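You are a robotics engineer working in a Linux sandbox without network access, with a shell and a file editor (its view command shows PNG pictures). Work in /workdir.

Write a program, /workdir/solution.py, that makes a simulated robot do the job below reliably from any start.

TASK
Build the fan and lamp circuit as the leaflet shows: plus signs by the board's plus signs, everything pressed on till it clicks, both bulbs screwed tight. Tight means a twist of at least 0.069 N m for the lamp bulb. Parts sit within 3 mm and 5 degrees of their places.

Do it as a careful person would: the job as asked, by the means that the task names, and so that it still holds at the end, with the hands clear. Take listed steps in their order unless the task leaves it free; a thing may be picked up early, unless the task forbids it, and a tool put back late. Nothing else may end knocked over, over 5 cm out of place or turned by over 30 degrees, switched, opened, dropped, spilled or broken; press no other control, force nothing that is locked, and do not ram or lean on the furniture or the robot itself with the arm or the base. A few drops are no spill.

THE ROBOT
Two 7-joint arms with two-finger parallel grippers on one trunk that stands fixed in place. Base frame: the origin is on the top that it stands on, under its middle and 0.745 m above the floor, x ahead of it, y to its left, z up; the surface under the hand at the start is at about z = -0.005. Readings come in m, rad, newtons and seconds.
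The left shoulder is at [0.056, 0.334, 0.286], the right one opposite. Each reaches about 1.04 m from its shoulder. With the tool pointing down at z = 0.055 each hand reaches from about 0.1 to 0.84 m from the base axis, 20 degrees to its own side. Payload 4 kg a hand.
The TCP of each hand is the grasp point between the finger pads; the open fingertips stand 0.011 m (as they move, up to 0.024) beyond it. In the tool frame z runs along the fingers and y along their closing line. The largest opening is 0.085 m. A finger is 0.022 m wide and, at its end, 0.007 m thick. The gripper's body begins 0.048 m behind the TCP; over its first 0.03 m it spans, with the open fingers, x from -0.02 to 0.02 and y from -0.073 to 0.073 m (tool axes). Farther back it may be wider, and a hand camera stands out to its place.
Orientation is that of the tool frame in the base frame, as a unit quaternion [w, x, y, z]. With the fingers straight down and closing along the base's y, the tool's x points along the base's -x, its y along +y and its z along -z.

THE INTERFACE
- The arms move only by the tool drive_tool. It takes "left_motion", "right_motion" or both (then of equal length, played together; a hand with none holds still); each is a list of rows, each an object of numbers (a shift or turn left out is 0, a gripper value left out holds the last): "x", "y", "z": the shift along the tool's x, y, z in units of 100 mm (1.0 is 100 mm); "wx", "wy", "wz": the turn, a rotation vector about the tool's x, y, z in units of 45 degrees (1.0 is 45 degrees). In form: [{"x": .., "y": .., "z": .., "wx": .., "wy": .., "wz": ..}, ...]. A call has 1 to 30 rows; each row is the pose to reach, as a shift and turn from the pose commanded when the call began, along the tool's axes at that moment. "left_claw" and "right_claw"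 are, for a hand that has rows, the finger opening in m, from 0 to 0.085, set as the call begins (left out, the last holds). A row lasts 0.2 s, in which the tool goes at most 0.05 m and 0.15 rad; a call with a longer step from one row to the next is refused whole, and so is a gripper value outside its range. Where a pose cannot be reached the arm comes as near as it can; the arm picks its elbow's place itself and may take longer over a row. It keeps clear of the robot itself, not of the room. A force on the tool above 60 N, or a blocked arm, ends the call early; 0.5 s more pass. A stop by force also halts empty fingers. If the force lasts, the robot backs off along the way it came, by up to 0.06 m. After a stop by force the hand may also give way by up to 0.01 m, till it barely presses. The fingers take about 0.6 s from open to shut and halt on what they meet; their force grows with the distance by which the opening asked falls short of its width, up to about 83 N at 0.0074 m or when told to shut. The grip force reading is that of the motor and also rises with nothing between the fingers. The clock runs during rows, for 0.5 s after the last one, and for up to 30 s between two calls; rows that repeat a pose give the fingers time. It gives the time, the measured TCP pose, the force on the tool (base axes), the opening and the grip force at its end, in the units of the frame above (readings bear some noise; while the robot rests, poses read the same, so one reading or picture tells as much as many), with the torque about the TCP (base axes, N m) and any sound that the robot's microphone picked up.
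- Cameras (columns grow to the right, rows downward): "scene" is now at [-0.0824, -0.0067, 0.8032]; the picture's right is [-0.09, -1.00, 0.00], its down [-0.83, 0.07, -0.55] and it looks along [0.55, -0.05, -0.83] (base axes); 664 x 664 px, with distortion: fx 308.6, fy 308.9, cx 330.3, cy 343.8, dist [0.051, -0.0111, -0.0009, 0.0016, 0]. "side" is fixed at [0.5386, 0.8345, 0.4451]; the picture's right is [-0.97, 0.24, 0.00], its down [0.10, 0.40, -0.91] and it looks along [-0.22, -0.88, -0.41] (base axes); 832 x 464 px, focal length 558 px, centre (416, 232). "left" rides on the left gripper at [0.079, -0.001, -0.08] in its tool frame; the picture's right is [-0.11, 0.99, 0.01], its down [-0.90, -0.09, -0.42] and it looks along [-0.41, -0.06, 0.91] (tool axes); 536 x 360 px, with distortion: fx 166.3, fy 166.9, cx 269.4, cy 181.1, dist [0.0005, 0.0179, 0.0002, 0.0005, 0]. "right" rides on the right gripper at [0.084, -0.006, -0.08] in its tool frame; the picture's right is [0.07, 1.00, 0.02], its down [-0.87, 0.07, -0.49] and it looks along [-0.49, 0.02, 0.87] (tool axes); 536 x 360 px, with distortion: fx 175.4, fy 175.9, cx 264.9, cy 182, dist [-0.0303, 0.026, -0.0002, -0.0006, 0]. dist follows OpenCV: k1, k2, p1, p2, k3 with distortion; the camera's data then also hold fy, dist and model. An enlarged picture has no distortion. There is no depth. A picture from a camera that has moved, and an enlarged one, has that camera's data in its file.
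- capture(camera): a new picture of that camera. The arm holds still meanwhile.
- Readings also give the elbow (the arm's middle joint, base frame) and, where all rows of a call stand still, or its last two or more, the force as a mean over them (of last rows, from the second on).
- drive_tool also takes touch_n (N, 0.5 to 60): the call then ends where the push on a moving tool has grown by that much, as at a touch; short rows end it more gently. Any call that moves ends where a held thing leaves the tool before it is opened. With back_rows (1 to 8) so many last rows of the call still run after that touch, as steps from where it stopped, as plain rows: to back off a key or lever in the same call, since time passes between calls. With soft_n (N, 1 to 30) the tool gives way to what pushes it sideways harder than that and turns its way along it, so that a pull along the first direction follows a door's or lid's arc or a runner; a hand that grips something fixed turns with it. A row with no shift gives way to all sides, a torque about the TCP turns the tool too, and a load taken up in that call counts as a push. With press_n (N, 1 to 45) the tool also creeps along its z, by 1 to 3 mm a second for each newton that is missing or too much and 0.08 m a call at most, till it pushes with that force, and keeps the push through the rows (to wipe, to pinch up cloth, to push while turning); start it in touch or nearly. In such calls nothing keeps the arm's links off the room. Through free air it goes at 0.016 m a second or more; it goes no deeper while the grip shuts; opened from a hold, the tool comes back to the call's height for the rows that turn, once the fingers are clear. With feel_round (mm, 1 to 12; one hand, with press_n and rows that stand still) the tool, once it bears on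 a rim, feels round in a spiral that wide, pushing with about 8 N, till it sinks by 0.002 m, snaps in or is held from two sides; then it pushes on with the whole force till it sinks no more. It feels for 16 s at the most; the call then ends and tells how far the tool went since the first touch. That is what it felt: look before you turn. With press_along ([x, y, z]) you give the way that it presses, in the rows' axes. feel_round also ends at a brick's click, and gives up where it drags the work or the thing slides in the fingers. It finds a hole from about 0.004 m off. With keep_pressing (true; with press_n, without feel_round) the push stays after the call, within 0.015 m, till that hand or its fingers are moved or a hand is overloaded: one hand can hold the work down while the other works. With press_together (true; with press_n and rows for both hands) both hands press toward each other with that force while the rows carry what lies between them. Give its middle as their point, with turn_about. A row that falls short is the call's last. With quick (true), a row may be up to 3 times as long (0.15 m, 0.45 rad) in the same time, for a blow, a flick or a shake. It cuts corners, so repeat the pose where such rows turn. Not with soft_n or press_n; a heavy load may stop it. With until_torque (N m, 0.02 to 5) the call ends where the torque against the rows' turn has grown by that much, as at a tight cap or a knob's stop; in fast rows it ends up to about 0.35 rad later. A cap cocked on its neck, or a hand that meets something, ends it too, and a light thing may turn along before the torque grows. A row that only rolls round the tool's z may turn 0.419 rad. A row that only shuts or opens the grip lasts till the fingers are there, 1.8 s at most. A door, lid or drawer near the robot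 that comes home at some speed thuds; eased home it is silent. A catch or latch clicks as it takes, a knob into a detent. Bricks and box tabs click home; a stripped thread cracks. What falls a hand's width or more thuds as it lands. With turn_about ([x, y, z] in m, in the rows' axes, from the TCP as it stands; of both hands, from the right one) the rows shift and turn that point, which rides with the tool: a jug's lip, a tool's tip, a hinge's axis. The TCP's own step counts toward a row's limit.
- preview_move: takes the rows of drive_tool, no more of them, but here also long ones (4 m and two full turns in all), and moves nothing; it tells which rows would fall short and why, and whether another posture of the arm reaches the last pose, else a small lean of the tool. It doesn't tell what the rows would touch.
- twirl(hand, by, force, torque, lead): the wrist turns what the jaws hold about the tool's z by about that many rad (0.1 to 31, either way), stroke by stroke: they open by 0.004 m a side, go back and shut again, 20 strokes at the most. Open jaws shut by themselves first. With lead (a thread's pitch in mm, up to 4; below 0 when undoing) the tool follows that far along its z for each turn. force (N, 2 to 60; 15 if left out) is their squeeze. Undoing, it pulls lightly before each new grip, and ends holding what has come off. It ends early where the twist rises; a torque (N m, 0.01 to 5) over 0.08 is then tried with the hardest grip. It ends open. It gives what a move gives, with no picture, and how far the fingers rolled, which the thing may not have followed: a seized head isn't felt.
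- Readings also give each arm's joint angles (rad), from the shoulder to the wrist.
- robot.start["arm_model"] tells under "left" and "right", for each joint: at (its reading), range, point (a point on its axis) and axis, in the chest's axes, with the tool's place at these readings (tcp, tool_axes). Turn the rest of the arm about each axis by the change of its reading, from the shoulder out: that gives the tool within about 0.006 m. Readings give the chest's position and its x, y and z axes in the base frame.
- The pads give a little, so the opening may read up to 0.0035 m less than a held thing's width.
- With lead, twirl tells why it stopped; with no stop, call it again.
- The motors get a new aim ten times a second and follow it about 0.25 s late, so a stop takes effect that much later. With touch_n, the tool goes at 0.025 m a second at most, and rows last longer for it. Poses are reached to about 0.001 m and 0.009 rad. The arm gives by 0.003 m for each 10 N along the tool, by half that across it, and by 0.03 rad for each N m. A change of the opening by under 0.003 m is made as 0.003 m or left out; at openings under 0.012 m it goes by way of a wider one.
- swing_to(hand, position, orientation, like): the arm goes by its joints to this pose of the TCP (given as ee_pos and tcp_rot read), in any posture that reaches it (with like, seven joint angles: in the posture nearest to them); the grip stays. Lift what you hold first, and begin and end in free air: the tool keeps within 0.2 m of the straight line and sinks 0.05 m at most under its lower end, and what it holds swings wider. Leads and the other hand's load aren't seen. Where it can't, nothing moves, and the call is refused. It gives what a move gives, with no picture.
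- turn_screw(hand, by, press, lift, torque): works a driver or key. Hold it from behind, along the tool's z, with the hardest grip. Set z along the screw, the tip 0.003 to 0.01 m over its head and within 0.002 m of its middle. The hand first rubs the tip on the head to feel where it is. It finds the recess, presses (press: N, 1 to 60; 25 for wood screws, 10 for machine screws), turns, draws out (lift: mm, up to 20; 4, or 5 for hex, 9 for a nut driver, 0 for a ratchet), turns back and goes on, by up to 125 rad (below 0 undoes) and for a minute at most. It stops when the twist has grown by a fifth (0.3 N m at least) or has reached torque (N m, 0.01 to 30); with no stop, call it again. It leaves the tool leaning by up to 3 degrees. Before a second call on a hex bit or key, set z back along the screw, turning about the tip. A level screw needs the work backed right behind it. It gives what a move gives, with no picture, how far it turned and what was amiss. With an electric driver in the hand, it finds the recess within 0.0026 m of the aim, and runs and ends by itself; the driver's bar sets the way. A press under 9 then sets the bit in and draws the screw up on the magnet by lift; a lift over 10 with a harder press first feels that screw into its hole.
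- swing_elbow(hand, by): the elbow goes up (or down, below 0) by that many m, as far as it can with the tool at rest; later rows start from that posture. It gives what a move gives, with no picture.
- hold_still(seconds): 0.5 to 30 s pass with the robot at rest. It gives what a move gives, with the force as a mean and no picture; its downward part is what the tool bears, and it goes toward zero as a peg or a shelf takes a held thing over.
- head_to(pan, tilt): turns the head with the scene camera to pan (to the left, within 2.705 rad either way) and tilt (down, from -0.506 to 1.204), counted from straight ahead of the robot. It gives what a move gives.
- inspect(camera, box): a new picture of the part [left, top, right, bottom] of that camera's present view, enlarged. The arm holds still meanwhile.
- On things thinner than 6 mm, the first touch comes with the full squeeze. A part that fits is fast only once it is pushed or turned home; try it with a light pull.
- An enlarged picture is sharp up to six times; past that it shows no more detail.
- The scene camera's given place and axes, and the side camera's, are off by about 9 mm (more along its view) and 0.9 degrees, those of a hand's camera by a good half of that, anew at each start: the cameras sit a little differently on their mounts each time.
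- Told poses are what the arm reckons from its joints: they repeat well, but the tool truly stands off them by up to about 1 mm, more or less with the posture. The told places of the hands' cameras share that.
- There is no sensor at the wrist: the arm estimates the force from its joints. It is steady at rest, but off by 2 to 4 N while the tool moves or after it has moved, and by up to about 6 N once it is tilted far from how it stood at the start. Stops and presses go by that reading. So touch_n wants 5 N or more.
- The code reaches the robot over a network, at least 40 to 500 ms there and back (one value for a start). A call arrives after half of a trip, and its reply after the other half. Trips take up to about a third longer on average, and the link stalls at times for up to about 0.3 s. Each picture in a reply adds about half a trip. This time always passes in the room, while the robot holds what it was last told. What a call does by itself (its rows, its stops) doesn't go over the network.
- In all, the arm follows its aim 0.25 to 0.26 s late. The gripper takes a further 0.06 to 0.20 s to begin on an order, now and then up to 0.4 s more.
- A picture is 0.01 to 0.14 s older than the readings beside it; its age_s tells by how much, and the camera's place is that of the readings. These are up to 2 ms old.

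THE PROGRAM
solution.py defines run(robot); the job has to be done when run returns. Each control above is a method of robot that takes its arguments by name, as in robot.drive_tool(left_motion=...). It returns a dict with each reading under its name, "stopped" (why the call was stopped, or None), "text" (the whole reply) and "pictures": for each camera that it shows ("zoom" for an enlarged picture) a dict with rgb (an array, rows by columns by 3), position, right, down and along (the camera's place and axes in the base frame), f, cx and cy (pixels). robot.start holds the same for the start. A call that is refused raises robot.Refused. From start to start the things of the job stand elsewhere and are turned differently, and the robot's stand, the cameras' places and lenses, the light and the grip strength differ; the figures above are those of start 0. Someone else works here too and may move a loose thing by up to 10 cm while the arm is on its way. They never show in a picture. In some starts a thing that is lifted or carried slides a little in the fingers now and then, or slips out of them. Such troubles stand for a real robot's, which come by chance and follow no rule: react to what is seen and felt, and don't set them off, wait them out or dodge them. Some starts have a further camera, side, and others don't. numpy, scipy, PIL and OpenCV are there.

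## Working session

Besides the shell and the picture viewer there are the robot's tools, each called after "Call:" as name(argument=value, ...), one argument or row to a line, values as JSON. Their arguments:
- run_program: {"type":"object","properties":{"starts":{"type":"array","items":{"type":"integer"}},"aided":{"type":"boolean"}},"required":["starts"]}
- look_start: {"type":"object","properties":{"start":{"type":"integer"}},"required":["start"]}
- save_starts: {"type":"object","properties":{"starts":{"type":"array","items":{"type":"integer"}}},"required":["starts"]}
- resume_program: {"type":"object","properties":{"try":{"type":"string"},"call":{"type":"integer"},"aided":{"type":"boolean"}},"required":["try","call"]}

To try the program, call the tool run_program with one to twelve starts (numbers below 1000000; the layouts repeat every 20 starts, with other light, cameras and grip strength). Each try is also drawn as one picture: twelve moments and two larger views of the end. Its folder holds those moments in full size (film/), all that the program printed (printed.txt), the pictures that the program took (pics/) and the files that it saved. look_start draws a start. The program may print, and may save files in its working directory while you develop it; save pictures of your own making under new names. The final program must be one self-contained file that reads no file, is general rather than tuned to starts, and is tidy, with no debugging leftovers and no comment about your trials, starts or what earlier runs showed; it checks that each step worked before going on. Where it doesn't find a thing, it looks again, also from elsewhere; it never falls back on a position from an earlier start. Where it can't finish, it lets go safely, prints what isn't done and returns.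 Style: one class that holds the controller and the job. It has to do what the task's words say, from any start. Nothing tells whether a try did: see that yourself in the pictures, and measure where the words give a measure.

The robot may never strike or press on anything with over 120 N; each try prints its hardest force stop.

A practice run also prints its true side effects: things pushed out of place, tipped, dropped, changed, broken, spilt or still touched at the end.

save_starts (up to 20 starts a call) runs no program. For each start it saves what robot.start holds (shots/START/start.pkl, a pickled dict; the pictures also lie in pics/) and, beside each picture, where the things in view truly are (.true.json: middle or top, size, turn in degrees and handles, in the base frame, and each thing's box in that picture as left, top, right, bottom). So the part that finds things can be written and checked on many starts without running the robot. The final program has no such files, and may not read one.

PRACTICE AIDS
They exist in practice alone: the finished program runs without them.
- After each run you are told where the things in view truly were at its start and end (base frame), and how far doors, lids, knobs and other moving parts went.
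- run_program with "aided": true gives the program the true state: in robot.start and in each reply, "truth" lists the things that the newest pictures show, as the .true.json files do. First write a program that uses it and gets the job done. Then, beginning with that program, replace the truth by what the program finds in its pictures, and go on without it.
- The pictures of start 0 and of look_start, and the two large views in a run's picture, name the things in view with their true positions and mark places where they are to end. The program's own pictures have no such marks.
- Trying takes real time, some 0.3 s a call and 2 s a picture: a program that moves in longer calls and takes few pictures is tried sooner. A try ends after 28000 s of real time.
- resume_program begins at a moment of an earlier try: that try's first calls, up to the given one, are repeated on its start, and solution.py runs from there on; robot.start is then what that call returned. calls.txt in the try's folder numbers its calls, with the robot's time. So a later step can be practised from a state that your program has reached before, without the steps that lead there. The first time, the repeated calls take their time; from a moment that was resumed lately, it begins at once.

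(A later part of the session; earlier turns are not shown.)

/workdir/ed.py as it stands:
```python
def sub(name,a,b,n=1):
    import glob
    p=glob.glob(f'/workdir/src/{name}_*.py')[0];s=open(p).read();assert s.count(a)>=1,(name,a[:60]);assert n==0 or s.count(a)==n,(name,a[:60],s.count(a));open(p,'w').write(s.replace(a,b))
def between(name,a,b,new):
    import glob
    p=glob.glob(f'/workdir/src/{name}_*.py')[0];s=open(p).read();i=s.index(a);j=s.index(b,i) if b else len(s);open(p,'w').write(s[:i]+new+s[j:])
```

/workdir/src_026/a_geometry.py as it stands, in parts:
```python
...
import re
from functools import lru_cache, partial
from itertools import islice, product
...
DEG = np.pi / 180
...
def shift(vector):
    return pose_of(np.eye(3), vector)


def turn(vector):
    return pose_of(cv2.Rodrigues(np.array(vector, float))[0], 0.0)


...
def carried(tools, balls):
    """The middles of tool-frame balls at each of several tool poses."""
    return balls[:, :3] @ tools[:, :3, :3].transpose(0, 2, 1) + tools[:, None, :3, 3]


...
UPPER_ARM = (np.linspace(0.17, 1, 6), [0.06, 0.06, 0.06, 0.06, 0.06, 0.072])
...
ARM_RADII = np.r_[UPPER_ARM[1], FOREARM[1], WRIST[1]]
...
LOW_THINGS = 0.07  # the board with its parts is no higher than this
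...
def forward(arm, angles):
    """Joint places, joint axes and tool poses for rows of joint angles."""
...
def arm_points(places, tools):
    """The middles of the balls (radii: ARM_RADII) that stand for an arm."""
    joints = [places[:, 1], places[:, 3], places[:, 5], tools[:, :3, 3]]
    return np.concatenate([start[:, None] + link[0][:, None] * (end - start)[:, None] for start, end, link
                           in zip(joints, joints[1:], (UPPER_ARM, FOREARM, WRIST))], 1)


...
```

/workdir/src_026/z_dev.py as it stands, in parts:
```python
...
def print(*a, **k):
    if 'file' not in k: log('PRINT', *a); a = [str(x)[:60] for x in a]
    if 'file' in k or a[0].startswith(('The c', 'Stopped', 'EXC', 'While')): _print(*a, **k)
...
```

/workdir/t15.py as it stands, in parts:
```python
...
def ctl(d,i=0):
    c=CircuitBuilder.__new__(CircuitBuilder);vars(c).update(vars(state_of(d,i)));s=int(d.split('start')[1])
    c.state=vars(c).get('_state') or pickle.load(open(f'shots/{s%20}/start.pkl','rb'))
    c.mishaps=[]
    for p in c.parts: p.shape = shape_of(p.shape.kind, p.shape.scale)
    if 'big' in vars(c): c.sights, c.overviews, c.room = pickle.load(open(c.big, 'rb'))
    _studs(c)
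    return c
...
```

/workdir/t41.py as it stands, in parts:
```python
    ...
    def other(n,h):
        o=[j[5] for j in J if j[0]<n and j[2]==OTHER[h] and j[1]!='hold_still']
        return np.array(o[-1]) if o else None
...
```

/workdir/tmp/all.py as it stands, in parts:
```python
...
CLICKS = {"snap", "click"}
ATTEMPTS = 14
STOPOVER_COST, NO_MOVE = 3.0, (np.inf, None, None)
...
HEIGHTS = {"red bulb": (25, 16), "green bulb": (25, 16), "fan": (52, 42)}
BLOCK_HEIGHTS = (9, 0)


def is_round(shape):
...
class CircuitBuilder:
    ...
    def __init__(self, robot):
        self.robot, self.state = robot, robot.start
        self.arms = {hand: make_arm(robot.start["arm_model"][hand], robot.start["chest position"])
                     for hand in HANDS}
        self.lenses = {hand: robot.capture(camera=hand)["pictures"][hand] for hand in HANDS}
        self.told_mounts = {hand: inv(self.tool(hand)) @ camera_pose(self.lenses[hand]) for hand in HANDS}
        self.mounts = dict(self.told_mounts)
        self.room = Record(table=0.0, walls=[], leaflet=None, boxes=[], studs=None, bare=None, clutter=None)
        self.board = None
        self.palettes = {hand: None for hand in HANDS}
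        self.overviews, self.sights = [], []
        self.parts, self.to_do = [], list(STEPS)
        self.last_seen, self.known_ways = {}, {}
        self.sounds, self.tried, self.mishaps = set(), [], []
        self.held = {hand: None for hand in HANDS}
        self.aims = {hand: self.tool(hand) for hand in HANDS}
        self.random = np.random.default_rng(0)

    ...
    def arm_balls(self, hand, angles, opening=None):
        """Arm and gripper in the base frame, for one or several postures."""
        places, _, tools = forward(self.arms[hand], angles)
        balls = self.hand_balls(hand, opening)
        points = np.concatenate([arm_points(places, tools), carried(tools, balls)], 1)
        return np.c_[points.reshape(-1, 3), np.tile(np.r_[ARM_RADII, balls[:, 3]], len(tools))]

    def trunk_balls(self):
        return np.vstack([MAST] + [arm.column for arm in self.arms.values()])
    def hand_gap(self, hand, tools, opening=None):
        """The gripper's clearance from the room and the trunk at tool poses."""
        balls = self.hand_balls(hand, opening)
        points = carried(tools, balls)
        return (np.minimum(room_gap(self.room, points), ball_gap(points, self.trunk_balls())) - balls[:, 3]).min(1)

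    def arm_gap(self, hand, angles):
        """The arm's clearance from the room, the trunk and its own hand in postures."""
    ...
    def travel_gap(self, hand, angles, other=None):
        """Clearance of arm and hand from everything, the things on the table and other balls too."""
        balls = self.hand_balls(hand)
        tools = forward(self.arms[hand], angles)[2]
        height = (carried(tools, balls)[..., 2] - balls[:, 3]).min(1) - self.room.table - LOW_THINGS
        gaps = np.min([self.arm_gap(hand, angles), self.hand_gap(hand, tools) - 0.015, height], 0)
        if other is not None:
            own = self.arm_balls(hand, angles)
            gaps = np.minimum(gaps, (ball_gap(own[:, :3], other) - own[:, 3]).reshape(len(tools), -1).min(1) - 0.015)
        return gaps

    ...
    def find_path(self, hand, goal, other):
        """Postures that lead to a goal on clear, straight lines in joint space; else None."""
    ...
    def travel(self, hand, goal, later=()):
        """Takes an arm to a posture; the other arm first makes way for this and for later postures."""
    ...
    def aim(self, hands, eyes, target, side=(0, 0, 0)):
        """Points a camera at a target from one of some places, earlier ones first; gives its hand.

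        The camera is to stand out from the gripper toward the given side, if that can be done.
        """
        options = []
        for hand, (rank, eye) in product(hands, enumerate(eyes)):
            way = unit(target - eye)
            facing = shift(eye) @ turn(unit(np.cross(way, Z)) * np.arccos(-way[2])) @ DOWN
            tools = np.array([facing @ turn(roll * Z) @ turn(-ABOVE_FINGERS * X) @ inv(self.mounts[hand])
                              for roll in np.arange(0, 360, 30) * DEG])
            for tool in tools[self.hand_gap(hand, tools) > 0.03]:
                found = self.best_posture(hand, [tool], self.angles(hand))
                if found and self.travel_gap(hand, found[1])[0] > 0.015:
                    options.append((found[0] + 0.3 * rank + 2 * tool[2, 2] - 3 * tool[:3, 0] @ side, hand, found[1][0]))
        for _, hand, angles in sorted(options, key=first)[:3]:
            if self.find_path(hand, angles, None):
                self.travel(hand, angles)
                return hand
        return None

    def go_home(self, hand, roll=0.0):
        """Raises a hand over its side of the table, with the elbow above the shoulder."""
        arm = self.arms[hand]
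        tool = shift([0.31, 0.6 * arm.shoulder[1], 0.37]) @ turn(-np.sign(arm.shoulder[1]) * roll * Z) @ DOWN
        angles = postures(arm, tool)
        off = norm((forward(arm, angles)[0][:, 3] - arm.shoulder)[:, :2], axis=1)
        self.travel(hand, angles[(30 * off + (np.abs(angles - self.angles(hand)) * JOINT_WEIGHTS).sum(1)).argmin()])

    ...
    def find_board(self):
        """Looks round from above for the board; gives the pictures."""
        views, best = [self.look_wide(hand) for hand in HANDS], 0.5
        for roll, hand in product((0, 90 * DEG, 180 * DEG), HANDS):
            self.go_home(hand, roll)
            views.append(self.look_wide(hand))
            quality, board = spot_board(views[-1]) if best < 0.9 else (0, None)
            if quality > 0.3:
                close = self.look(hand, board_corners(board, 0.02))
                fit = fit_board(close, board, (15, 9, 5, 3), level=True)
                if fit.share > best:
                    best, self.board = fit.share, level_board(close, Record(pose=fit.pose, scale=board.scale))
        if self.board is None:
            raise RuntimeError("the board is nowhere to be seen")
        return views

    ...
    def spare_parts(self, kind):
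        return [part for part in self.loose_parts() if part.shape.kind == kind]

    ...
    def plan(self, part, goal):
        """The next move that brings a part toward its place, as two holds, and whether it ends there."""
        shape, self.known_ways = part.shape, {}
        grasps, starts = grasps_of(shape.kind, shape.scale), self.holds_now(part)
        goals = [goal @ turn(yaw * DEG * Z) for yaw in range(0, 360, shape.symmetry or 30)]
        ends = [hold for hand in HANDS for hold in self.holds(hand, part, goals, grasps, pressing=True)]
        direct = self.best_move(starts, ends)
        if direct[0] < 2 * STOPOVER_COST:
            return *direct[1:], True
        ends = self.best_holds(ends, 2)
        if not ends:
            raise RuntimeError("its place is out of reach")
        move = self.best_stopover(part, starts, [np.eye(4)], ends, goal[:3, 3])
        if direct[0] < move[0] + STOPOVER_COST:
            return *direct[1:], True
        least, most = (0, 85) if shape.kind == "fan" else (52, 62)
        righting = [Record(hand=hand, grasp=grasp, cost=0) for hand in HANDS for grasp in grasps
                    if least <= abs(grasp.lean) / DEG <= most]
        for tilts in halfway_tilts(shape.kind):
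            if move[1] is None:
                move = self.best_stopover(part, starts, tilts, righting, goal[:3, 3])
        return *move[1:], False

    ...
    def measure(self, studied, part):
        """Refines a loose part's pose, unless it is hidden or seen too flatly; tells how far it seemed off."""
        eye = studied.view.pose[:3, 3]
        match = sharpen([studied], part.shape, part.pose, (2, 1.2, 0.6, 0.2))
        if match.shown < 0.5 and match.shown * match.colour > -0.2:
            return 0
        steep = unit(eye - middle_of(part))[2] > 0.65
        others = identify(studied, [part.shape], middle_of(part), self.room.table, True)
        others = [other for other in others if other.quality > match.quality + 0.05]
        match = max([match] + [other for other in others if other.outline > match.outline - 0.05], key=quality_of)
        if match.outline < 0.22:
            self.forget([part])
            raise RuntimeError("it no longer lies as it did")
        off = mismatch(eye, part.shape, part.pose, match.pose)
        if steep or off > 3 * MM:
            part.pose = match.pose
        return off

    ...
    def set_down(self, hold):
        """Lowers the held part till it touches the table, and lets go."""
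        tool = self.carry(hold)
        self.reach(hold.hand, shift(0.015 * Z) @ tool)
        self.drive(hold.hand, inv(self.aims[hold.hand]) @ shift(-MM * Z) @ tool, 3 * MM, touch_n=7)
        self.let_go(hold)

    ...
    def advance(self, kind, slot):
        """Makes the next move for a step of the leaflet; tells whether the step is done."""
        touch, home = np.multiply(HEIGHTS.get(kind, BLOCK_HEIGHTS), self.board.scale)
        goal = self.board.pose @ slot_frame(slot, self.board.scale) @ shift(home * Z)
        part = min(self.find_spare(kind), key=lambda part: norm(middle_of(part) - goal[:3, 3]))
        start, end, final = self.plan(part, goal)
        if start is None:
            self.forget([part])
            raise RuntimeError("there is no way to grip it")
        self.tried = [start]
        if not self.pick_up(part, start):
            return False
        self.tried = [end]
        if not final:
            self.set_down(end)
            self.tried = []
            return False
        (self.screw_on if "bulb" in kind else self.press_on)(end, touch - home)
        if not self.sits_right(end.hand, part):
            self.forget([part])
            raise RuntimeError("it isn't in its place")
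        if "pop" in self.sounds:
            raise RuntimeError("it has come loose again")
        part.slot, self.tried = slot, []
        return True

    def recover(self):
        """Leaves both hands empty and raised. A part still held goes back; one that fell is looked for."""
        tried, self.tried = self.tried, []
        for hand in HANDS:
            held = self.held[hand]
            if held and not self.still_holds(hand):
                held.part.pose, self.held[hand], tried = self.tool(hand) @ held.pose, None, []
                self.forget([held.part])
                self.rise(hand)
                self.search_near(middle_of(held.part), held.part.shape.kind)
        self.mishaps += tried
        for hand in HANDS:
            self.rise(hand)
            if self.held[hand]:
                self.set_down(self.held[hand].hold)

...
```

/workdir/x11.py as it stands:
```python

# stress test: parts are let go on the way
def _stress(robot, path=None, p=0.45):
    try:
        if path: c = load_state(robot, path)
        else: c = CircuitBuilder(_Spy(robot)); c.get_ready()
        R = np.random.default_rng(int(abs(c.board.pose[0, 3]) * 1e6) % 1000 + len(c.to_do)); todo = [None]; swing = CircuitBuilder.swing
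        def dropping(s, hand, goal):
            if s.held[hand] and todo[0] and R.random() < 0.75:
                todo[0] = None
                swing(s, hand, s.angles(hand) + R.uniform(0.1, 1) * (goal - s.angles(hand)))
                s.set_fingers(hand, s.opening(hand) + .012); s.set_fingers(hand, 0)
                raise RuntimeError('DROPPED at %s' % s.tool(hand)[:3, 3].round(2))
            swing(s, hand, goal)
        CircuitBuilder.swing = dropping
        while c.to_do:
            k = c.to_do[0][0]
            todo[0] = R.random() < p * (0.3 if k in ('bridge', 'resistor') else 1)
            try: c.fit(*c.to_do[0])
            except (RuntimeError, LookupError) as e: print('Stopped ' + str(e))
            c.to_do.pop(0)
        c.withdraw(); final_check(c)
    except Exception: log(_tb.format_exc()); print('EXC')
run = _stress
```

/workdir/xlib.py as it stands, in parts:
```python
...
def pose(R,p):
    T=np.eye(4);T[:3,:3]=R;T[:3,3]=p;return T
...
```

```bash
cd /workdir && cp -r src src_028 && sed -n 1,30p src/a_geometry.py && cat > e1.py <<'E'
from ed import *
sub('o','''least, most = (0, 85) if shape.kind == "fan" else (52, 62)''','''least, most = (-45, 85) if shape.kind == "fan" else (52, 62)  # with a lean above 0 the camera is on top''')
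sub('o','''if least <= abs(grasp.lean) / DEG <= most]''','''if least <= grasp.lean / DEG <= most]''')
sub('o','self.mishaps','self.shunned')
sub('m','self.mishaps','self.shunned')
sub('p','self.mishaps','self.shunned')
sub('p','''            self.set_down(end)
            self.tried = []
''','''            self.set_down(end)
''')
sub('p','''        """Leaves both hands empty and raised. A part still held goes back; one that fell is looked for."""
''','''        """Leaves both hands empty and raised. A part still held goes back; one that fell is looked for.

        A hold that was tried and did not finish a step is shunned from then on.
        """
''')
sub('p','''if other.quality > match.quality + 0.05]''','''if other.quality > match.quality + 0.05 and other.colour > 0.1]''')
sub('p','''@ shift(home * Z)
''','''@ shift(home * Z)
        goal = goal @ turn(FAN_TURN * (kind == "fan") * Z)
''')
sub('f','''BLOCK_HEIGHTS = (9, 0)
''','''BLOCK_HEIGHTS = (9, 0)
FAN_TURN = -90 * DEG  # against the motor; the leaflet shows one blade pointing along the board
''')
sub('f','ATTEMPTS = 14','ATTEMPTS = 20')
sub('m','''            if self.find_path(hand, angles, None):
                self.travel(hand, angles)
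                return hand
''','''            with suppress(RuntimeError):
                self.travel(hand, angles)
                return hand
''')
sub('m','sorted(options, key=first)[:3]:','sorted(options, key=first)[:4]:')
sub('n','''            self.go_home(hand, roll)
''','''            with suppress(RuntimeError):
                self.go_home(hand, roll)
''')
sub('m','''        tools = forward(self.arms[hand], angles)[2]
        height = (carried(tools, balls)[..., 2] - balls[:, 3]).min(1) - self.room.table - LOW_THINGS
        gaps = np.min([self.arm_gap(hand, angles), self.hand_gap(hand, tools) - 0.015, height], 0)
''','''        places, _, tools = forward(self.arms[hand], angles)
        points, upper_arm = carried(tools, balls), arm_points(places, tools)[:, :len(UPPER_ARM[1]), None]
        height = (points[..., 2] - balls[:, 3]).min(1) - self.room.table - LOW_THINGS
        folded = (norm(points[:, None] - upper_arm, axis=3).min(1) - balls[:, 3]).min(1) - ARM_RADII[0]
        gaps = np.min([self.arm_gap(hand, angles), self.hand_gap(hand, tools) - 0.015, height, folded], 0)
''')
sub('a','from functools import','from contextlib import suppress\nfrom functools import')
E
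python e1.py && sed -i 's/mishaps/shunned/g' t15.py src/z_dev.py x11.py && cat > t44.py <<'E'
from t15 import *
d='runs/028_start212'
c=ctl(d,-1);p=c.spare_parts('red bulb')[0];G=goal(c,'red bulb','left lamp')
for _ in range(4):
    a,b,f=c.plan(p,G);p.pose=b.pose;print(a.hand,round(a.grasp.lean/DEG),b.pose[:3,3].round(3),b.pose[:3,2].round(2),f)
    if f:break
    c.shunned.append(b)
print(c.travel_gap('right',[[0.937,0.831,2.324,2.134,-0.327,1.722,-2.603]]))
E
OMP_NUM_THREADS=1 python t44.py
```

```text
"""Builds the fan and lamp circuit with two arms, guided by the hand cameras.

The board's printed pattern gives the scale of the kit and calibrates both cameras. Parts are
found by colour and measured by fitting their shapes. A part that lies on its side, or that no
single grasp can take to its place, is first set down upright on a free spot and gripped anew.
"""
import heapq
import re
from functools import lru_cache, partial
from itertools import islice, product
from types import SimpleNamespace as Record

import cv2
import numpy as np
from numpy.linalg import inv, norm
from scipy import ndimage
from scipy.optimize import least_squares
from scipy.spatial import ConvexHull
from scipy.spatial.transform import Rotation

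MM = 0.001
DEG = np.pi / 180
HANDS = ("left", "right")
OTHER = {"left": "right", "right": "left"}
X, Y, Z = np.eye(3)
DOWN = np.diag([-1.0, 1.0, -1.0, 1.0])


# ---------------------------------------------------------------- poses

right -105 [ 0.49  -0.438  0.012] [-0.5   0.86 -0.14] False
right 55 [ 0.48  -0.48  -0.001] [0. 0. 1.] False
right 0 [ 0.4   -0.016  0.031] [0. 0. 1.] True
[0.0025]
```

```bash
cd /workdir && python - <<'E'
from ed import *
sub('m','.min(1) - ARM_RADII[0]','.min(1) - max(UPPER_ARM[1])')
E
cat src/*.py > solution.py && python -c "import solution" && df -h . | tail -1 && du -sh runs
```

```text
/dev/vda        252G   14G   69G  17% /
12G	runs
```

Call:
run_program(
  starts=[211,212,221,222,223,224,225,226,227,228,229,230],
)

```text
start 211: the program ran to its end; ended at 1216 s after 572 calls; force stops 0; side effects: none; picture: runs/029_start211/film.png
truly, at the start (base frame, m): bridge block middle [0.148, -0.298, 0.007], turned 52.0 degrees; bridge block middle [0.029, -0.429, 0.007], turned 160.0 degrees; bridge block middle [0.162, -0.142, 0.007], turned 166.0 degrees; fuse block middle [0.247, -0.683, 0.01], turned 56.0 degrees; diode block middle [0.137, -0.007, 0.01], turned 50.0 degrees; resistor block middle [0.05, -0.193, 0.01], turned -43.0 degrees; resistor block middle [0.316, -0.581, 0.01], turned 17.0 degrees; capacitor block middle [0.128, -0.424, 0.01], turned -15.0 degrees; buzzer block middle [0.203, -0.272, 0.012], turned -2.0 degrees; lamp block middle [0.254, -0.047, 0.012], turned -114.0 degrees; lamp block middle [0.122, -0.211, 0.012], turned -56.0 degrees; motor block middle [0.102, -0.586, 0.01], turned 40.0 degrees; lamp bulb middle [0.387, -0.619, 0.009], turned -10.0 degrees; lamp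 bulb middle [0.497, -0.029, 0.009], turned 177.0 degrees; fan middle [0.389, -0.102, 0.012], turned -121.0 degrees; power pack middle [0.411, -0.713, 0.014], turned -67.0 degrees
truly, at the end (base frame, m): bridge block middle [0.408, -0.343, 0.022], turned 86.0 degrees; bridge block middle [0.401, -0.461, 0.022], turned 86.0 degrees; bridge block middle [0.24, -0.392, 0.022], turned -94.0 degrees; fuse block middle [0.412, -0.277, 0.025], turned -94.0 degrees; diode block middle [0.248, -0.266, 0.025], turned -94.0 degrees; resistor block middle [0.297, -0.304, 0.025], turned 86.0 degrees; resistor block middle [0.293, -0.363, 0.025], turned 86.0 degrees; capacitor block middle [0.285, -0.484, 0.031], turned 86.0 degrees; buzzer block middle [0.348, -0.488, 0.028], turned -93.0 degrees; lamp block middle [0.359, -0.308, 0.027], turned -94.0 degrees; lamp block middle [0.356, -0.367, 0.027], turned -94.0 degrees; motor block middle [0.32, -0.427, 0.041], turned 86.0 degrees; lamp bulb middle [0.359, -0.308, 0.047], turned -80.0 degrees; lamp bulb middle [0.356, -0.367, 0.047], turned -4.0 degrees; fan middle [0.315, -0.424, 0.072], turned 144.0 degrees; power pack middle [0.332, -0.235, 0.03], turned -93.0 degrees
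The circuit is built.

start 212: the program ran to its end; ended at 1413 s after 668 calls; force stops 1, the hardest at 78 N; side effects: none; picture: runs/029_start212/film.png
truly, at the start (base frame, m): bridge block middle [0.321, -0.282, 0.007], turned -166.0 degrees; bridge block middle [0.422, 0.255, 0.007], turned -149.0 degrees; bridge block middle [0.513, -0.336, 0.007], turned 29.0 degrees; fuse block middle [0.292, 0.227, 0.01], turned 105.0 degrees; diode block middle [0.175, 0.004, 0.01], turned -73.0 degrees; resistor block middle [0.359, -0.504, 0.01], turned -6.0 degrees; resistor block middle [0.167, -0.156, 0.01], turned 58.0 degrees; capacitor block middle [0.051, 0.225, 0.01], turned 154.0 degrees; buzzer block middle [0.088, 0.065, 0.012], turned 168.0 degrees; lamp block middle [0.619, 0.209, 0.012], turned 36.0 degrees; lamp block middle [0.175, -0.385, 0.012], turned 39.0 degrees; motor block middle [0.32, -0.374, 0.01], turned 174.0 degrees; lamp bulb middle [0.418, -0.421, 0.009], turned -91.0 degrees; lamp bulb middle [0.539, 0.241, 0.009], turned -93.0 degrees; fan middle [0.482, 0.198, 0.012], turned 37.0 degrees; power pack middle [0.45, -0.275, 0.015], turned 52.0 degrees
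truly, at the end (base frame, m): bridge block middle [0.452, -0.046, 0.022], turned -89.0 degrees; bridge block middle [0.454, -0.163, 0.022], turned 91.0 degrees; bridge block middle [0.289, -0.108, 0.022], turned 91.0 degrees; fuse block middle [0.45, 0.02, 0.025], turned 91.0 degrees; diode block middle [0.287, 0.016, 0.026], turned -89.0 degrees; resistor block middle [0.339, -0.075, 0.026], turned 92.0 degrees; resistor block middle [0.338, -0.017, 0.026], turned 91.0 degrees; capacitor block middle [0.342, -0.196, 0.031], turned -88.0 degrees; buzzer block middle [0.404, -0.194, 0.028], turned 91.0 degrees; lamp block middle [0.4, -0.016, 0.027], turned -89.0 degrees; lamp block middle [0.401, -0.074, 0.027], turned 91.0 degrees; motor block middle [0.372, -0.137, 0.041], turned -89.0 degrees; lamp bulb middle [0.4, -0.016, 0.047], turned 134.0 degrees; lamp bulb middle [0.401, -0.074, 0.047], turned 137.0 degrees; fan middle [0.377, -0.134, 0.071], turned 31.0 degrees; power pack middle [0.368, 0.055, 0.03], turned -89.0 degrees
The circuit is built.

start 221: the program ran to its end; ended at 1468 s after 677 calls; force stops 0; side effects: none; picture: runs/029_start221/film.png
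truly, at the start (base frame, m): bridge block middle [0.452, 0.039, 0.003], turned 178.0 degrees; bridge block middle [0.245, 0.166, 0.003], turned -168.0 degrees; bridge block middle [0.083, -0.246, 0.003], turned 24.0 degrees; fuse block middle [0.423, -0.396, 0.006], turned -92.0 degrees; diode block middle [0.364, 0.077, 0.006], turned 120.0 degrees; resistor block middle [0.185, -0.028, 0.006], turned 16.0 degrees; resistor block middle [0.36, 0.296, 0.006], turned 126.0 degrees; capacitor block middle [0.308, -0.399, 0.006], turned 147.0 degrees; buzzer block middle [0.099, -0.48, 0.008], turned -126.0 degrees; lamp block middle [0.172, -0.432, 0.008], turned 123.0 degrees; lamp block middle [0.337, -0.513, 0.008], turned 65.0 degrees; motor block middle [0.165, -0.356, 0.006], turned 22.0 degrees; lamp bulb middle [0.518, -0.429, 0.005], turned 143.0 degrees; lamp bulb middle [0.508, 0.149, 0.005], turned 95.0 degrees; fan middle [0.128, 0.117, 0.008], turned -88.0 degrees; power pack middle [0.406, 0.182, 0.01], turned -80.0 degrees
truly, at the end (base frame, m): bridge block middle [0.419, -0.124, 0.018], turned 88.0 degrees; bridge block middle [0.259, -0.177, 0.018], turned 88.0 degrees; bridge block middle [0.416, -0.238, 0.018], turned 88.0 degrees; fuse block middle [0.421, -0.061, 0.021], turned -92.0 degrees; diode block middle [0.262, -0.056, 0.021], turned -92.0 degrees; resistor block middle [0.31, -0.091, 0.021], turned 88.0 degrees; resistor block middle [0.309, -0.147, 0.021], turned -92.0 degrees; capacitor block middle [0.305, -0.263, 0.026], turned 88.0 degrees; buzzer block middle [0.366, -0.265, 0.023], turned -92.0 degrees; lamp block middle [0.371, -0.093, 0.023], turned -92.0 degrees; lamp block middle [0.369, -0.149, 0.023], turned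 88.0 degrees; motor block middle [0.337, -0.208, 0.037], turned 88.0 degrees; lamp bulb middle [0.371, -0.093, 0.042], turned -10.0 degrees; lamp bulb middle [0.369, -0.149, 0.042], turned -102.0 degrees; fan middle [0.337, -0.214, 0.066], turned -93.0 degrees; power pack middle [0.343, -0.023, 0.025], turned -92.0 degrees
The circuit is built.

start 222: the program ran to its end; ended at 1420 s after 655 calls; force stops 0; side effects: none; picture: runs/029_start222/film.png
truly, at the start (base frame, m): bridge block middle [0.361, 0.348, 0.005], turned 53.0 degrees; bridge block middle [0.409, -0.483, 0.005], turned 59.0 degrees; bridge block middle [0.517, 0.245, 0.005], turned 67.0 degrees; fuse block middle [0.097, -0.083, 0.007], turned 42.0 degrees; diode block middle [0.136, 0.25, 0.008], turned -15.0 degrees; resistor block middle [0.436, -0.333, 0.008], turned -167.0 degrees; resistor block middle [0.177, 0.06, 0.008], turned 61.0 degrees; capacitor block middle [0.331, -0.373, 0.008], turned 145.0 degrees; buzzer block middle [0.323, -0.29, 0.01], turned -84.0 degrees; lamp block middle [0.649, -0.293, 0.009], turned -97.0 degrees; lamp block middle [0.211, 0.157, 0.009], turned 32.0 degrees; motor block middle [0.004, 0.222, 0.008], turned -36.0 degrees; lamp bulb middle [0.484, -0.222, 0.007], turned 114.0 degrees; lamp bulb middle [0.35, 0.281, 0.007], turned -96.0 degrees; fan middle [0.161, -0.166, 0.009], turned -9.0 degrees; power pack middle [0.342, 0.203, 0.012], turned -124.0 degrees
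truly, at the end (base frame, m): bridge block middle [0.44, -0.124, 0.02], turned -87.0 degrees; bridge block middle [0.275, -0.074, 0.02], turned 92.0 degrees; bridge block middle [0.434, -0.008, 0.02], turned 93.0 degrees; fuse block middle [0.431, 0.057, 0.023], turned 93.0 degrees; diode block middle [0.269, 0.049, 0.023], turned -87.0 degrees; resistor block middle [0.324, -0.04, 0.023], turned -87.0 degrees; resistor block middle [0.321, 0.017, 0.023], turned 93.0 degrees; capacitor block middle [0.329, -0.159, 0.028], turned -87.0 degrees; buzzer block middle [0.391, -0.156, 0.025], turned -87.0 degrees; lamp block middle [0.383, 0.02, 0.025], turned 93.0 degrees; lamp block middle [0.385, -0.037, 0.025], turned 93.0 degrees; motor block middle [0.358, -0.1, 0.039], turned -87.0 degrees; lamp bulb middle [0.383, 0.02, 0.044], turned 35.0 degrees; lamp bulb middle [0.385, -0.037, 0.044], turned 60.0 degrees; fan middle [0.362, -0.096, 0.068], turned 43.0 degrees; power pack middle [0.349, 0.089, 0.027], turned -87.0 degrees
The circuit is built.

start 223: the program ran to its end; ended at 1473 s after 641 calls; force stops 0; side effects: none; picture: runs/029_start223/film.png
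truly, at the start (base frame, m): bridge block middle [0.434, 0.376, 0.007], turned -74.0 degrees; bridge block middle [0.256, -0.143, 0.007], turned 66.0 degrees; bridge block middle [0.175, 0.138, 0.007], turned 103.0 degrees; fuse block middle [0.214, -0.285, 0.009], turned 48.0 degrees; diode block middle [0.16, 0.02, 0.01], turned 161.0 degrees; resistor block middle [0.492, 0.291, 0.01], turned -45.0 degrees; resistor block middle [0.552, -0.269, 0.01], turned 116.0 degrees; capacitor block middle [0.094, -0.239, 0.01], turned 107.0 degrees; buzzer block middle [0.336, -0.236, 0.012], turned 17.0 degrees; lamp block middle [0.425, 0.279, 0.011], turned 17.0 degrees; lamp block middle [0.289, 0.381, 0.011], turned -67.0 degrees; motor block middle [0.576, 0.384, 0.01], turned 108.0 degrees; lamp bulb middle [0.581, -0.317, 0.009], turned -109.0 degrees; lamp bulb middle [0.298, 0.281, 0.009], turned -144.0 degrees; fan middle [0.434, -0.243, 0.011], turned 15.0 degrees; power pack middle [0.367, -0.153, 0.014], turned 40.0 degrees
truly, at the end (base frame, m): bridge block middle [0.455, 0.085, 0.02], turned -96.0 degrees; bridge block middle [0.444, -0.017, 0.02], turned -96.0 degrees; bridge block middle [0.307, 0.048, 0.02], turned 85.0 degrees; fuse block middle [0.46, 0.142, 0.023], turned 84.0 degrees; diode block middle [0.318, 0.156, 0.023], turned -96.0 degrees; resistor block middle [0.359, 0.122, 0.023], turned -95.0 degrees; resistor block middle [0.354, 0.072, 0.023], turned -96.0 degrees; capacitor block middle [0.343, -0.033, 0.028], turned 84.0 degrees; buzzer block middle [0.398, -0.038, 0.025], turned 85.0 degrees; lamp block middle [0.413, 0.117, 0.025], turned 85.0 degrees; lamp block middle [0.408, 0.066, 0.025], turned -96.0 degrees; motor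 block middle [0.376, 0.014, 0.037], turned 84.0 degrees; lamp bulb middle [0.413, 0.117, 0.042], turned 67.0 degrees; lamp bulb middle [0.408, 0.066, 0.042], turned -113.0 degrees; fan middle [0.38, 0.015, 0.064], turned 23.0 degrees; power pack middle [0.392, 0.181, 0.027], turned -95.0 degrees
The circuit is built.

start 224: the program ran to its end; ended at 1283 s after 587 calls; force stops 0; side effects: none; picture: runs/029_start224/film.png
truly, at the start (base frame, m): bridge block middle [0.361, -0.346, -0.002], turned -22.0 degrees; bridge block middle [0.322, -0.473, -0.002], turned 98.0 degrees; bridge block middle [0.101, 0.027, -0.002], turned -153.0 degrees; fuse block middle [0.25, 0.217, 0.001], turned 98.0 degrees; diode block middle [0.445, -0.287, 0.001], turned 101.0 degrees; resistor block middle [0.249, 0.129, 0.001], turned -74.0 degrees; resistor block middle [0.292, 0.283, 0.001], turned 105.0 degrees; capacitor block middle [0.612, -0.316, 0.001], turned -37.0 degrees; buzzer block middle [0.155, -0.146, 0.003], turned -140.0 degrees; lamp block middle [0.142, -0.244, 0.003], turned -76.0 degrees; lamp block middle [0.398, 0.099, 0.003], turned -153.0 degrees; motor block middle [0.613, -0.411, 0.001], turned -47.0 degrees; lamp bulb middle [0.519, -0.412, 0.0], turned -115.0 degrees; lamp bulb middle [0.369, 0.199, 0.0], turned -163.0 degrees; fan middle [0.184, -0.486, 0.003], turned 113.0 degrees; power pack middle [0.151, -0.02, 0.005], turned 9.0 degrees
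truly, at the end (base frame, m): bridge block middle [0.424, -0.085, 0.013], turned 96.0 degrees; bridge block middle [0.436, -0.193, 0.013], turned 96.0 degrees; bridge block middle [0.278, -0.156, 0.013], turned -84.0 degrees; fuse block middle [0.417, -0.024, 0.015], turned 96.0 degrees; diode block middle [0.265, -0.041, 0.016], turned -84.0 degrees; resistor block middle [0.316, -0.067, 0.016], turned -84.0 degrees; resistor block middle [0.321, -0.121, 0.016], turned 96.0 degrees; capacitor block middle [0.334, -0.233, 0.021], turned 96.0 degrees; buzzer block middle [0.392, -0.227, 0.018], turned -84.0 degrees; lamp block middle [0.373, -0.061, 0.017], turned -84.0 degrees; lamp block middle [0.379, -0.115, 0.017], turned -84.0 degrees; motor block middle [0.357, -0.176, 0.031], turned 95.0 degrees; lamp bulb middle [0.373, -0.061, 0.036], turned 5.0 degrees; lamp bulb middle [0.379, -0.115, 0.036], turned 96.0 degrees; fan middle [0.352, -0.174, 0.059], turned 157.0 degrees; power pack middle [0.337, 0.002, 0.02], turned -84.0 degrees
The circuit is built.

start 225: the program ran to its end; ended at 1422 s after 661 calls; force stops 0; side effects: none; picture: runs/029_start225/film.png
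truly, at the start (base frame, m): bridge block middle [0.174, -0.133, 0.005], turned 87.0 degrees; bridge block middle [0.226, 0.035, 0.005], turned -91.0 degrees; bridge block middle [0.461, 0.21, 0.005], turned -144.0 degrees; fuse block middle [0.203, -0.392, 0.007], turned 44.0 degrees; diode block middle [0.286, 0.169, 0.008], turned 148.0 degrees; resistor block middle [0.163, -0.045, 0.008], turned -71.0 degrees; resistor block middle [0.163, -0.322, 0.008], turned -56.0 degrees; capacitor block middle [0.214, -0.221, 0.008], turned -167.0 degrees; buzzer block middle [0.361, -0.43, 0.01], turned -143.0 degrees; lamp block middle [0.309, 0.072, 0.009], turned 146.0 degrees; lamp block middle [0.428, -0.579, 0.009], turned 11.0 degrees; motor block middle [0.505, -0.215, 0.008], turned 101.0 degrees; lamp bulb middle [0.293, -0.37, 0.007], turned -43.0 degrees; lamp bulb middle [0.433, 0.095, 0.007], turned -122.0 degrees; fan middle [0.313, -0.538, 0.009], turned 176.0 degrees; power pack middle [0.538, 0.012, 0.012], turned -24.0 degrees
truly, at the end (base frame, m): bridge block middle [0.445, -0.147, 0.019], turned 90.0 degrees; bridge block middle [0.444, -0.257, 0.02], turned -91.0 degrees; bridge block middle [0.291, -0.201, 0.019], turned 90.0 degrees; fuse block middle [0.446, -0.086, 0.022], turned -91.0 degrees; diode block middle [0.292, -0.084, 0.022], turned -91.0 degrees; resistor block middle [0.339, -0.117, 0.022], turned -91.0 degrees; resistor block middle [0.339, -0.171, 0.022], turned -91.0 degrees; capacitor block middle [0.337, -0.284, 0.027], turned 89.0 degrees; buzzer block middle [0.396, -0.285, 0.024], turned -91.0 degrees; lamp block middle [0.398, -0.118, 0.024], turned 89.0 degrees; lamp block middle [0.397, -0.172, 0.024], turned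 89.0 degrees; motor block middle [0.367, -0.23, 0.037], turned 90.0 degrees; lamp bulb middle [0.398, -0.118, 0.043], turned -162.0 degrees; lamp bulb middle [0.397, -0.172, 0.043], turned 71.0 degrees; fan middle [0.367, -0.236, 0.065], turned -90.0 degrees; power pack middle [0.37, -0.051, 0.026], turned -91.0 degrees
The circuit is built.

start 226: the program ran to its end; ended at 1429 s after 599 calls; force stops 0; side effects: none; picture: runs/029_start226/film.png
truly, at the start (base frame, m): bridge block middle [0.346, -0.311, 0.0], turned 119.0 degrees; bridge block middle [0.259, -0.271, 0.0], turned 133.0 degrees; bridge block middle [0.282, -0.372, 0.0], turned -29.0 degrees; fuse block middle [0.511, -0.428, 0.002], turned 113.0 degrees; diode block middle [0.181, 0.261, 0.003], turned 91.0 degrees; resistor block middle [-0.011, 0.231, 0.003], turned -164.0 degrees; resistor block middle [0.445, 0.325, 0.003], turned -122.0 degrees; capacitor block middle [0.326, 0.29, 0.003], turned 108.0 degrees; buzzer block middle [-0.051, -0.226, 0.005], turned -86.0 degrees; lamp block middle [0.082, -0.201, 0.004], turned 170.0 degrees; lamp block middle [0.451, 0.442, 0.004], turned -3.0 degrees; motor block middle [0.538, 0.302, 0.003], turned 122.0 degrees; lamp bulb middle [0.379, -0.2, 0.002], turned 160.0 degrees; lamp bulb middle [0.34, 0.363, 0.002], turned -140.0 degrees; power pack middle [0.343, 0.198, 0.007], turned 54.0 degrees; leaflet middle [0.532, 0.002, 0.12], turned -96.0 degrees
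truly, at the end (base frame, m): bridge block middle [0.366, -0.084, 0.014], turned 84.0 degrees; bridge block middle [0.377, 0.024, 0.014], turned -95.0 degrees; bridge block middle [0.221, -0.016, 0.014], turned 85.0 degrees; fuse block middle [0.382, 0.084, 0.017], turned -96.0 degrees; diode block middle [0.232, 0.099, 0.017], turned -96.0 degrees; resistor block middle [0.27, 0.009, 0.017], turned 84.0 degrees; resistor block middle [0.276, 0.063, 0.017], turned -96.0 degrees; capacitor block middle [0.259, -0.101, 0.022], turned 84.0 degrees; buzzer block middle [0.316, -0.107, 0.019], turned -96.0 degrees; lamp block middle [0.333, 0.057, 0.018], turned -96.0 degrees; lamp block middle [0.328, 0.004, 0.018], turned -96.0 degrees; motor block middle [0.293, -0.051, 0.032], turned 84.0 degrees; lamp bulb middle [0.333, 0.057, 0.037], turned -173.0 degrees; lamp bulb middle [0.328, 0.004, 0.037], turned 126.0 degrees; fan middle [0.293, -0.056, 0.06], turned -96.0 degrees; power pack middle [0.311, 0.125, 0.021], turned -96.0 degrees
The circuit is built.

start 227: the program ran to its end; ended at 1381 s after 650 calls; force stops 0; side effects: none; picture: runs/029_start227/film.png
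truly, at the start (base frame, m): bridge block middle [0.124, 0.215, 0.004], turned 83.0 degrees; bridge block middle [0.249, 0.124, 0.004], turned -105.0 degrees; bridge block middle [0.442, 0.232, 0.004], turned 108.0 degrees; fuse block middle [0.357, 0.282, 0.006], turned -78.0 degrees; diode block middle [0.36, -0.295, 0.007], turned -58.0 degrees; resistor block middle [0.221, 0.223, 0.007], turned -20.0 degrees; resistor block middle [0.22, -0.065, 0.007], turned -83.0 degrees; capacitor block middle [0.113, -0.075, 0.007], turned 113.0 degrees; buzzer block middle [0.239, 0.315, 0.009], turned 139.0 degrees; lamp block middle [0.283, -0.247, 0.008], turned -61.0 degrees; lamp block middle [0.469, -0.235, 0.008], turned -144.0 degrees; motor block middle [0.473, 0.431, 0.007], turned -163.0 degrees; lamp bulb middle [0.266, -0.15, 0.006], turned -61.0 degrees; lamp bulb middle [0.53, 0.319, 0.006], turned 69.0 degrees; fan middle [0.457, -0.334, 0.008], turned 44.0 degrees; power pack middle [0.148, -0.303, 0.011], turned 29.0 degrees
truly, at the end (base frame, m): bridge block middle [0.299, -0.015, 0.017], turned -88.0 degrees; bridge block middle [0.446, -0.062, 0.018], turned 92.0 degrees; bridge block middle [0.442, 0.043, 0.018], turned 92.0 degrees; fuse block middle [0.44, 0.101, 0.02], turned -88.0 degrees; diode block middle [0.295, 0.096, 0.02], turned -88.0 degrees; resistor block middle [0.343, 0.015, 0.02], turned -88.0 degrees; resistor block middle [0.341, 0.067, 0.02], turned -88.0 degrees; capacitor block middle [0.347, -0.092, 0.025], turned 92.0 degrees; buzzer block middle [0.402, -0.09, 0.022], turned 92.0 degrees; lamp block middle [0.396, 0.069, 0.022], turned -88.0 degrees; lamp block middle [0.398, 0.017, 0.022], turned -88.0 degrees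; motor block middle [0.372, -0.04, 0.035], turned 92.0 degrees; lamp bulb middle [0.396, 0.069, 0.04], turned 150.0 degrees; lamp bulb middle [0.398, 0.017, 0.04], turned -31.0 degrees; fan middle [0.377, -0.037, 0.062], turned 32.0 degrees; power pack middle [0.366, 0.131, 0.024], turned -88.0 degrees
The circuit is built.

start 228: the program ran to its end; ended at 1191 s after 568 calls; force stops 0; side effects: none; picture: runs/029_start228/film.png
truly, at the start (base frame, m): bridge block middle [0.257, 0.227, 0.005], turned 179.0 degrees; bridge block middle [0.199, -0.26, 0.005], turned 98.0 degrees; bridge block middle [0.108, 0.097, 0.005], turned -178.0 degrees; fuse block middle [0.14, -0.234, 0.008], turned -56.0 degrees; diode block middle [0.398, -0.342, 0.008], turned 85.0 degrees; resistor block middle [0.417, -0.289, 0.008], turned 65.0 degrees; resistor block middle [0.352, 0.327, 0.008], turned -71.0 degrees; capacitor block middle [0.172, -0.17, 0.009], turned 45.0 degrees; buzzer block middle [0.558, 0.318, 0.011], turned 146.0 degrees; lamp block middle [0.381, -0.438, 0.01], turned -69.0 degrees; lamp block middle [0.176, 0.251, 0.01], turned -33.0 degrees; motor block middle [0.283, -0.366, 0.009], turned 180.0 degrees; lamp bulb middle [0.482, -0.352, 0.007], turned -83.0 degrees; lamp bulb middle [0.426, 0.336, 0.007], turned 107.0 degrees; fan middle [0.388, 0.214, 0.01], turned -87.0 degrees; power pack middle [0.493, 0.253, 0.013], turned 89.0 degrees
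truly, at the end (base frame, m): bridge block middle [0.465, 0.008, 0.02], turned 84.0 degrees; bridge block middle [0.453, -0.109, 0.02], turned 84.0 degrees; bridge block middle [0.296, -0.034, 0.021], turned 84.0 degrees; fuse block middle [0.472, 0.073, 0.024], turned 84.0 degrees; diode block middle [0.309, 0.091, 0.024], turned -96.0 degrees; resistor block middle [0.35, -0.007, 0.024], turned 84.0 degrees; resistor block middle [0.356, 0.051, 0.024], turned -96.0 degrees; capacitor block middle [0.337, -0.127, 0.029], turned 84.0 degrees; buzzer block middle [0.399, -0.134, 0.026], turned 84.0 degrees; lamp block middle [0.418, 0.044, 0.026], turned 84.0 degrees; lamp block middle [0.412, -0.013, 0.026], turned -96.0 degrees; motor block middle [0.374, -0.073, 0.04], turned 84.0 degrees; lamp bulb middle [0.418, 0.044, 0.046], turned 7.0 degrees; lamp bulb middle [0.412, -0.013, 0.046], turned -25.0 degrees; fan middle [0.374, -0.079, 0.07], turned -94.0 degrees; power pack middle [0.394, 0.119, 0.028], turned -96.0 degrees
The circuit is built.

start 229: the program ran to its end; ended at 1568 s after 708 calls; force stops 0; side effects: none; picture: runs/029_start229/film.png
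truly, at the start (base frame, m): bridge block middle [0.151, -0.154, 0.0], turned 109.0 degrees; bridge block middle [0.174, 0.166, 0.0], turned 91.0 degrees; bridge block middle [0.069, 0.112, 0.0], turned -51.0 degrees; fuse block middle [0.109, -0.211, 0.003], turned -69.0 degrees; diode block middle [0.297, -0.403, 0.003], turned -67.0 degrees; resistor block middle [0.352, 0.229, 0.003], turned -143.0 degrees; resistor block middle [0.222, 0.083, 0.003], turned 69.0 degrees; capacitor block middle [0.489, 0.36, 0.003], turned -23.0 degrees; buzzer block middle [0.133, 0.012, 0.005], turned -150.0 degrees; lamp block middle [0.439, 0.243, 0.005], turned 140.0 degrees; lamp block middle [0.288, -0.336, 0.005], turned -6.0 degrees; motor block middle [0.431, -0.283, 0.003], turned 122.0 degrees; lamp bulb middle [0.487, -0.419, 0.002], turned 134.0 degrees; lamp bulb middle [0.337, 0.332, 0.002], turned 58.0 degrees; fan middle [0.319, -0.266, 0.005], turned 152.0 degrees; power pack middle [0.599, -0.334, 0.007], turned -16.0 degrees
truly, at the end (base frame, m): bridge block middle [0.433, -0.037, 0.014], turned 96.0 degrees; bridge block middle [0.444, -0.139, 0.014], turned 96.0 degrees; bridge block middle [0.296, -0.104, 0.014], turned -84.0 degrees; fuse block middle [0.427, 0.02, 0.016], turned -84.0 degrees; diode block middle [0.285, 0.005, 0.017], turned -84.0 degrees; resistor block middle [0.337, -0.071, 0.017], turned -84.0 degrees; resistor block middle [0.332, -0.021, 0.017], turned 96.0 degrees; capacitor block middle [0.349, -0.176, 0.021], turned 96.0 degrees; buzzer block middle [0.403, -0.17, 0.019], turned 96.0 degrees; lamp block middle [0.386, -0.015, 0.018], turned 96.0 degrees; lamp block middle [0.392, -0.065, 0.018], turned -84.0 degrees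; motor block middle [0.371, -0.123, 0.031], turned -84.0 degrees; lamp bulb middle [0.386, -0.015, 0.036], turned -11.0 degrees; lamp bulb middle [0.392, -0.065, 0.036], turned 25.0 degrees; fan middle [0.366, -0.12, 0.057], turned 156.0 degrees; power pack middle [0.353, 0.044, 0.02], turned -84.0 degrees
The circuit is built.

start 230: the program ran to its end; ended at 1344 s after 629 calls; force stops 0; side effects: none; picture: runs/029_start230/film.png
truly, at the start (base frame, m): bridge block middle [0.544, 0.297, 0.004], turned 179.0 degrees; bridge block middle [0.352, -0.292, 0.004], turned 44.0 degrees; bridge block middle [0.442, -0.338, 0.004], turned 106.0 degrees; fuse block middle [0.198, 0.214, 0.006], turned 180.0 degrees; diode block middle [0.438, -0.444, 0.007], turned 1.0 degrees; resistor block middle [0.223, -0.072, 0.007], turned -84.0 degrees; resistor block middle [0.467, -0.515, 0.007], turned -65.0 degrees; capacitor block middle [0.294, -0.277, 0.007], turned -72.0 degrees; buzzer block middle [0.277, -0.398, 0.009], turned -108.0 degrees; lamp block middle [0.378, 0.202, 0.008], turned 126.0 degrees; lamp block middle [0.167, 0.163, 0.008], turned -59.0 degrees; motor block middle [0.251, 0.163, 0.007], turned -52.0 degrees; lamp bulb middle [0.509, -0.333, 0.006], turned 143.0 degrees; lamp bulb middle [0.437, 0.302, 0.006], turned 162.0 degrees; fan middle [0.527, -0.27, 0.008], turned 14.0 degrees; power pack middle [0.322, 0.305, 0.011], turned 3.0 degrees
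truly, at the end (base frame, m): bridge block middle [0.303, -0.119, 0.018], turned 95.0 degrees; bridge block middle [0.454, -0.05, 0.018], turned 95.0 degrees; bridge block middle [0.463, -0.161, 0.018], turned 95.0 degrees; fuse block middle [0.449, 0.013, 0.021], turned -85.0 degrees; diode block middle [0.293, 0.0, 0.021], turned -85.0 degrees; resistor block middle [0.348, -0.084, 0.021], turned -85.0 degrees; resistor block middle [0.344, -0.029, 0.021], turned -85.0 degrees; capacitor block middle [0.358, -0.199, 0.026], turned -85.0 degrees; buzzer block middle [0.417, -0.194, 0.023], turned -85.0 degrees; lamp block middle [0.403, -0.024, 0.023], turned 95.0 degrees; lamp block middle [0.408, -0.079, 0.023], turned -86.0 degrees; motor block middle [0.383, -0.141, 0.037], turned -85.0 degrees; lamp bulb middle [0.403, -0.024, 0.042], turned -163.0 degrees; lamp bulb middle [0.408, -0.079, 0.042], turned -163.0 degrees; fan middle [0.388, -0.138, 0.065], turned 35.0 degrees; power pack middle [0.368, 0.041, 0.026], turned -85.0 degrees
The circuit is built.
```

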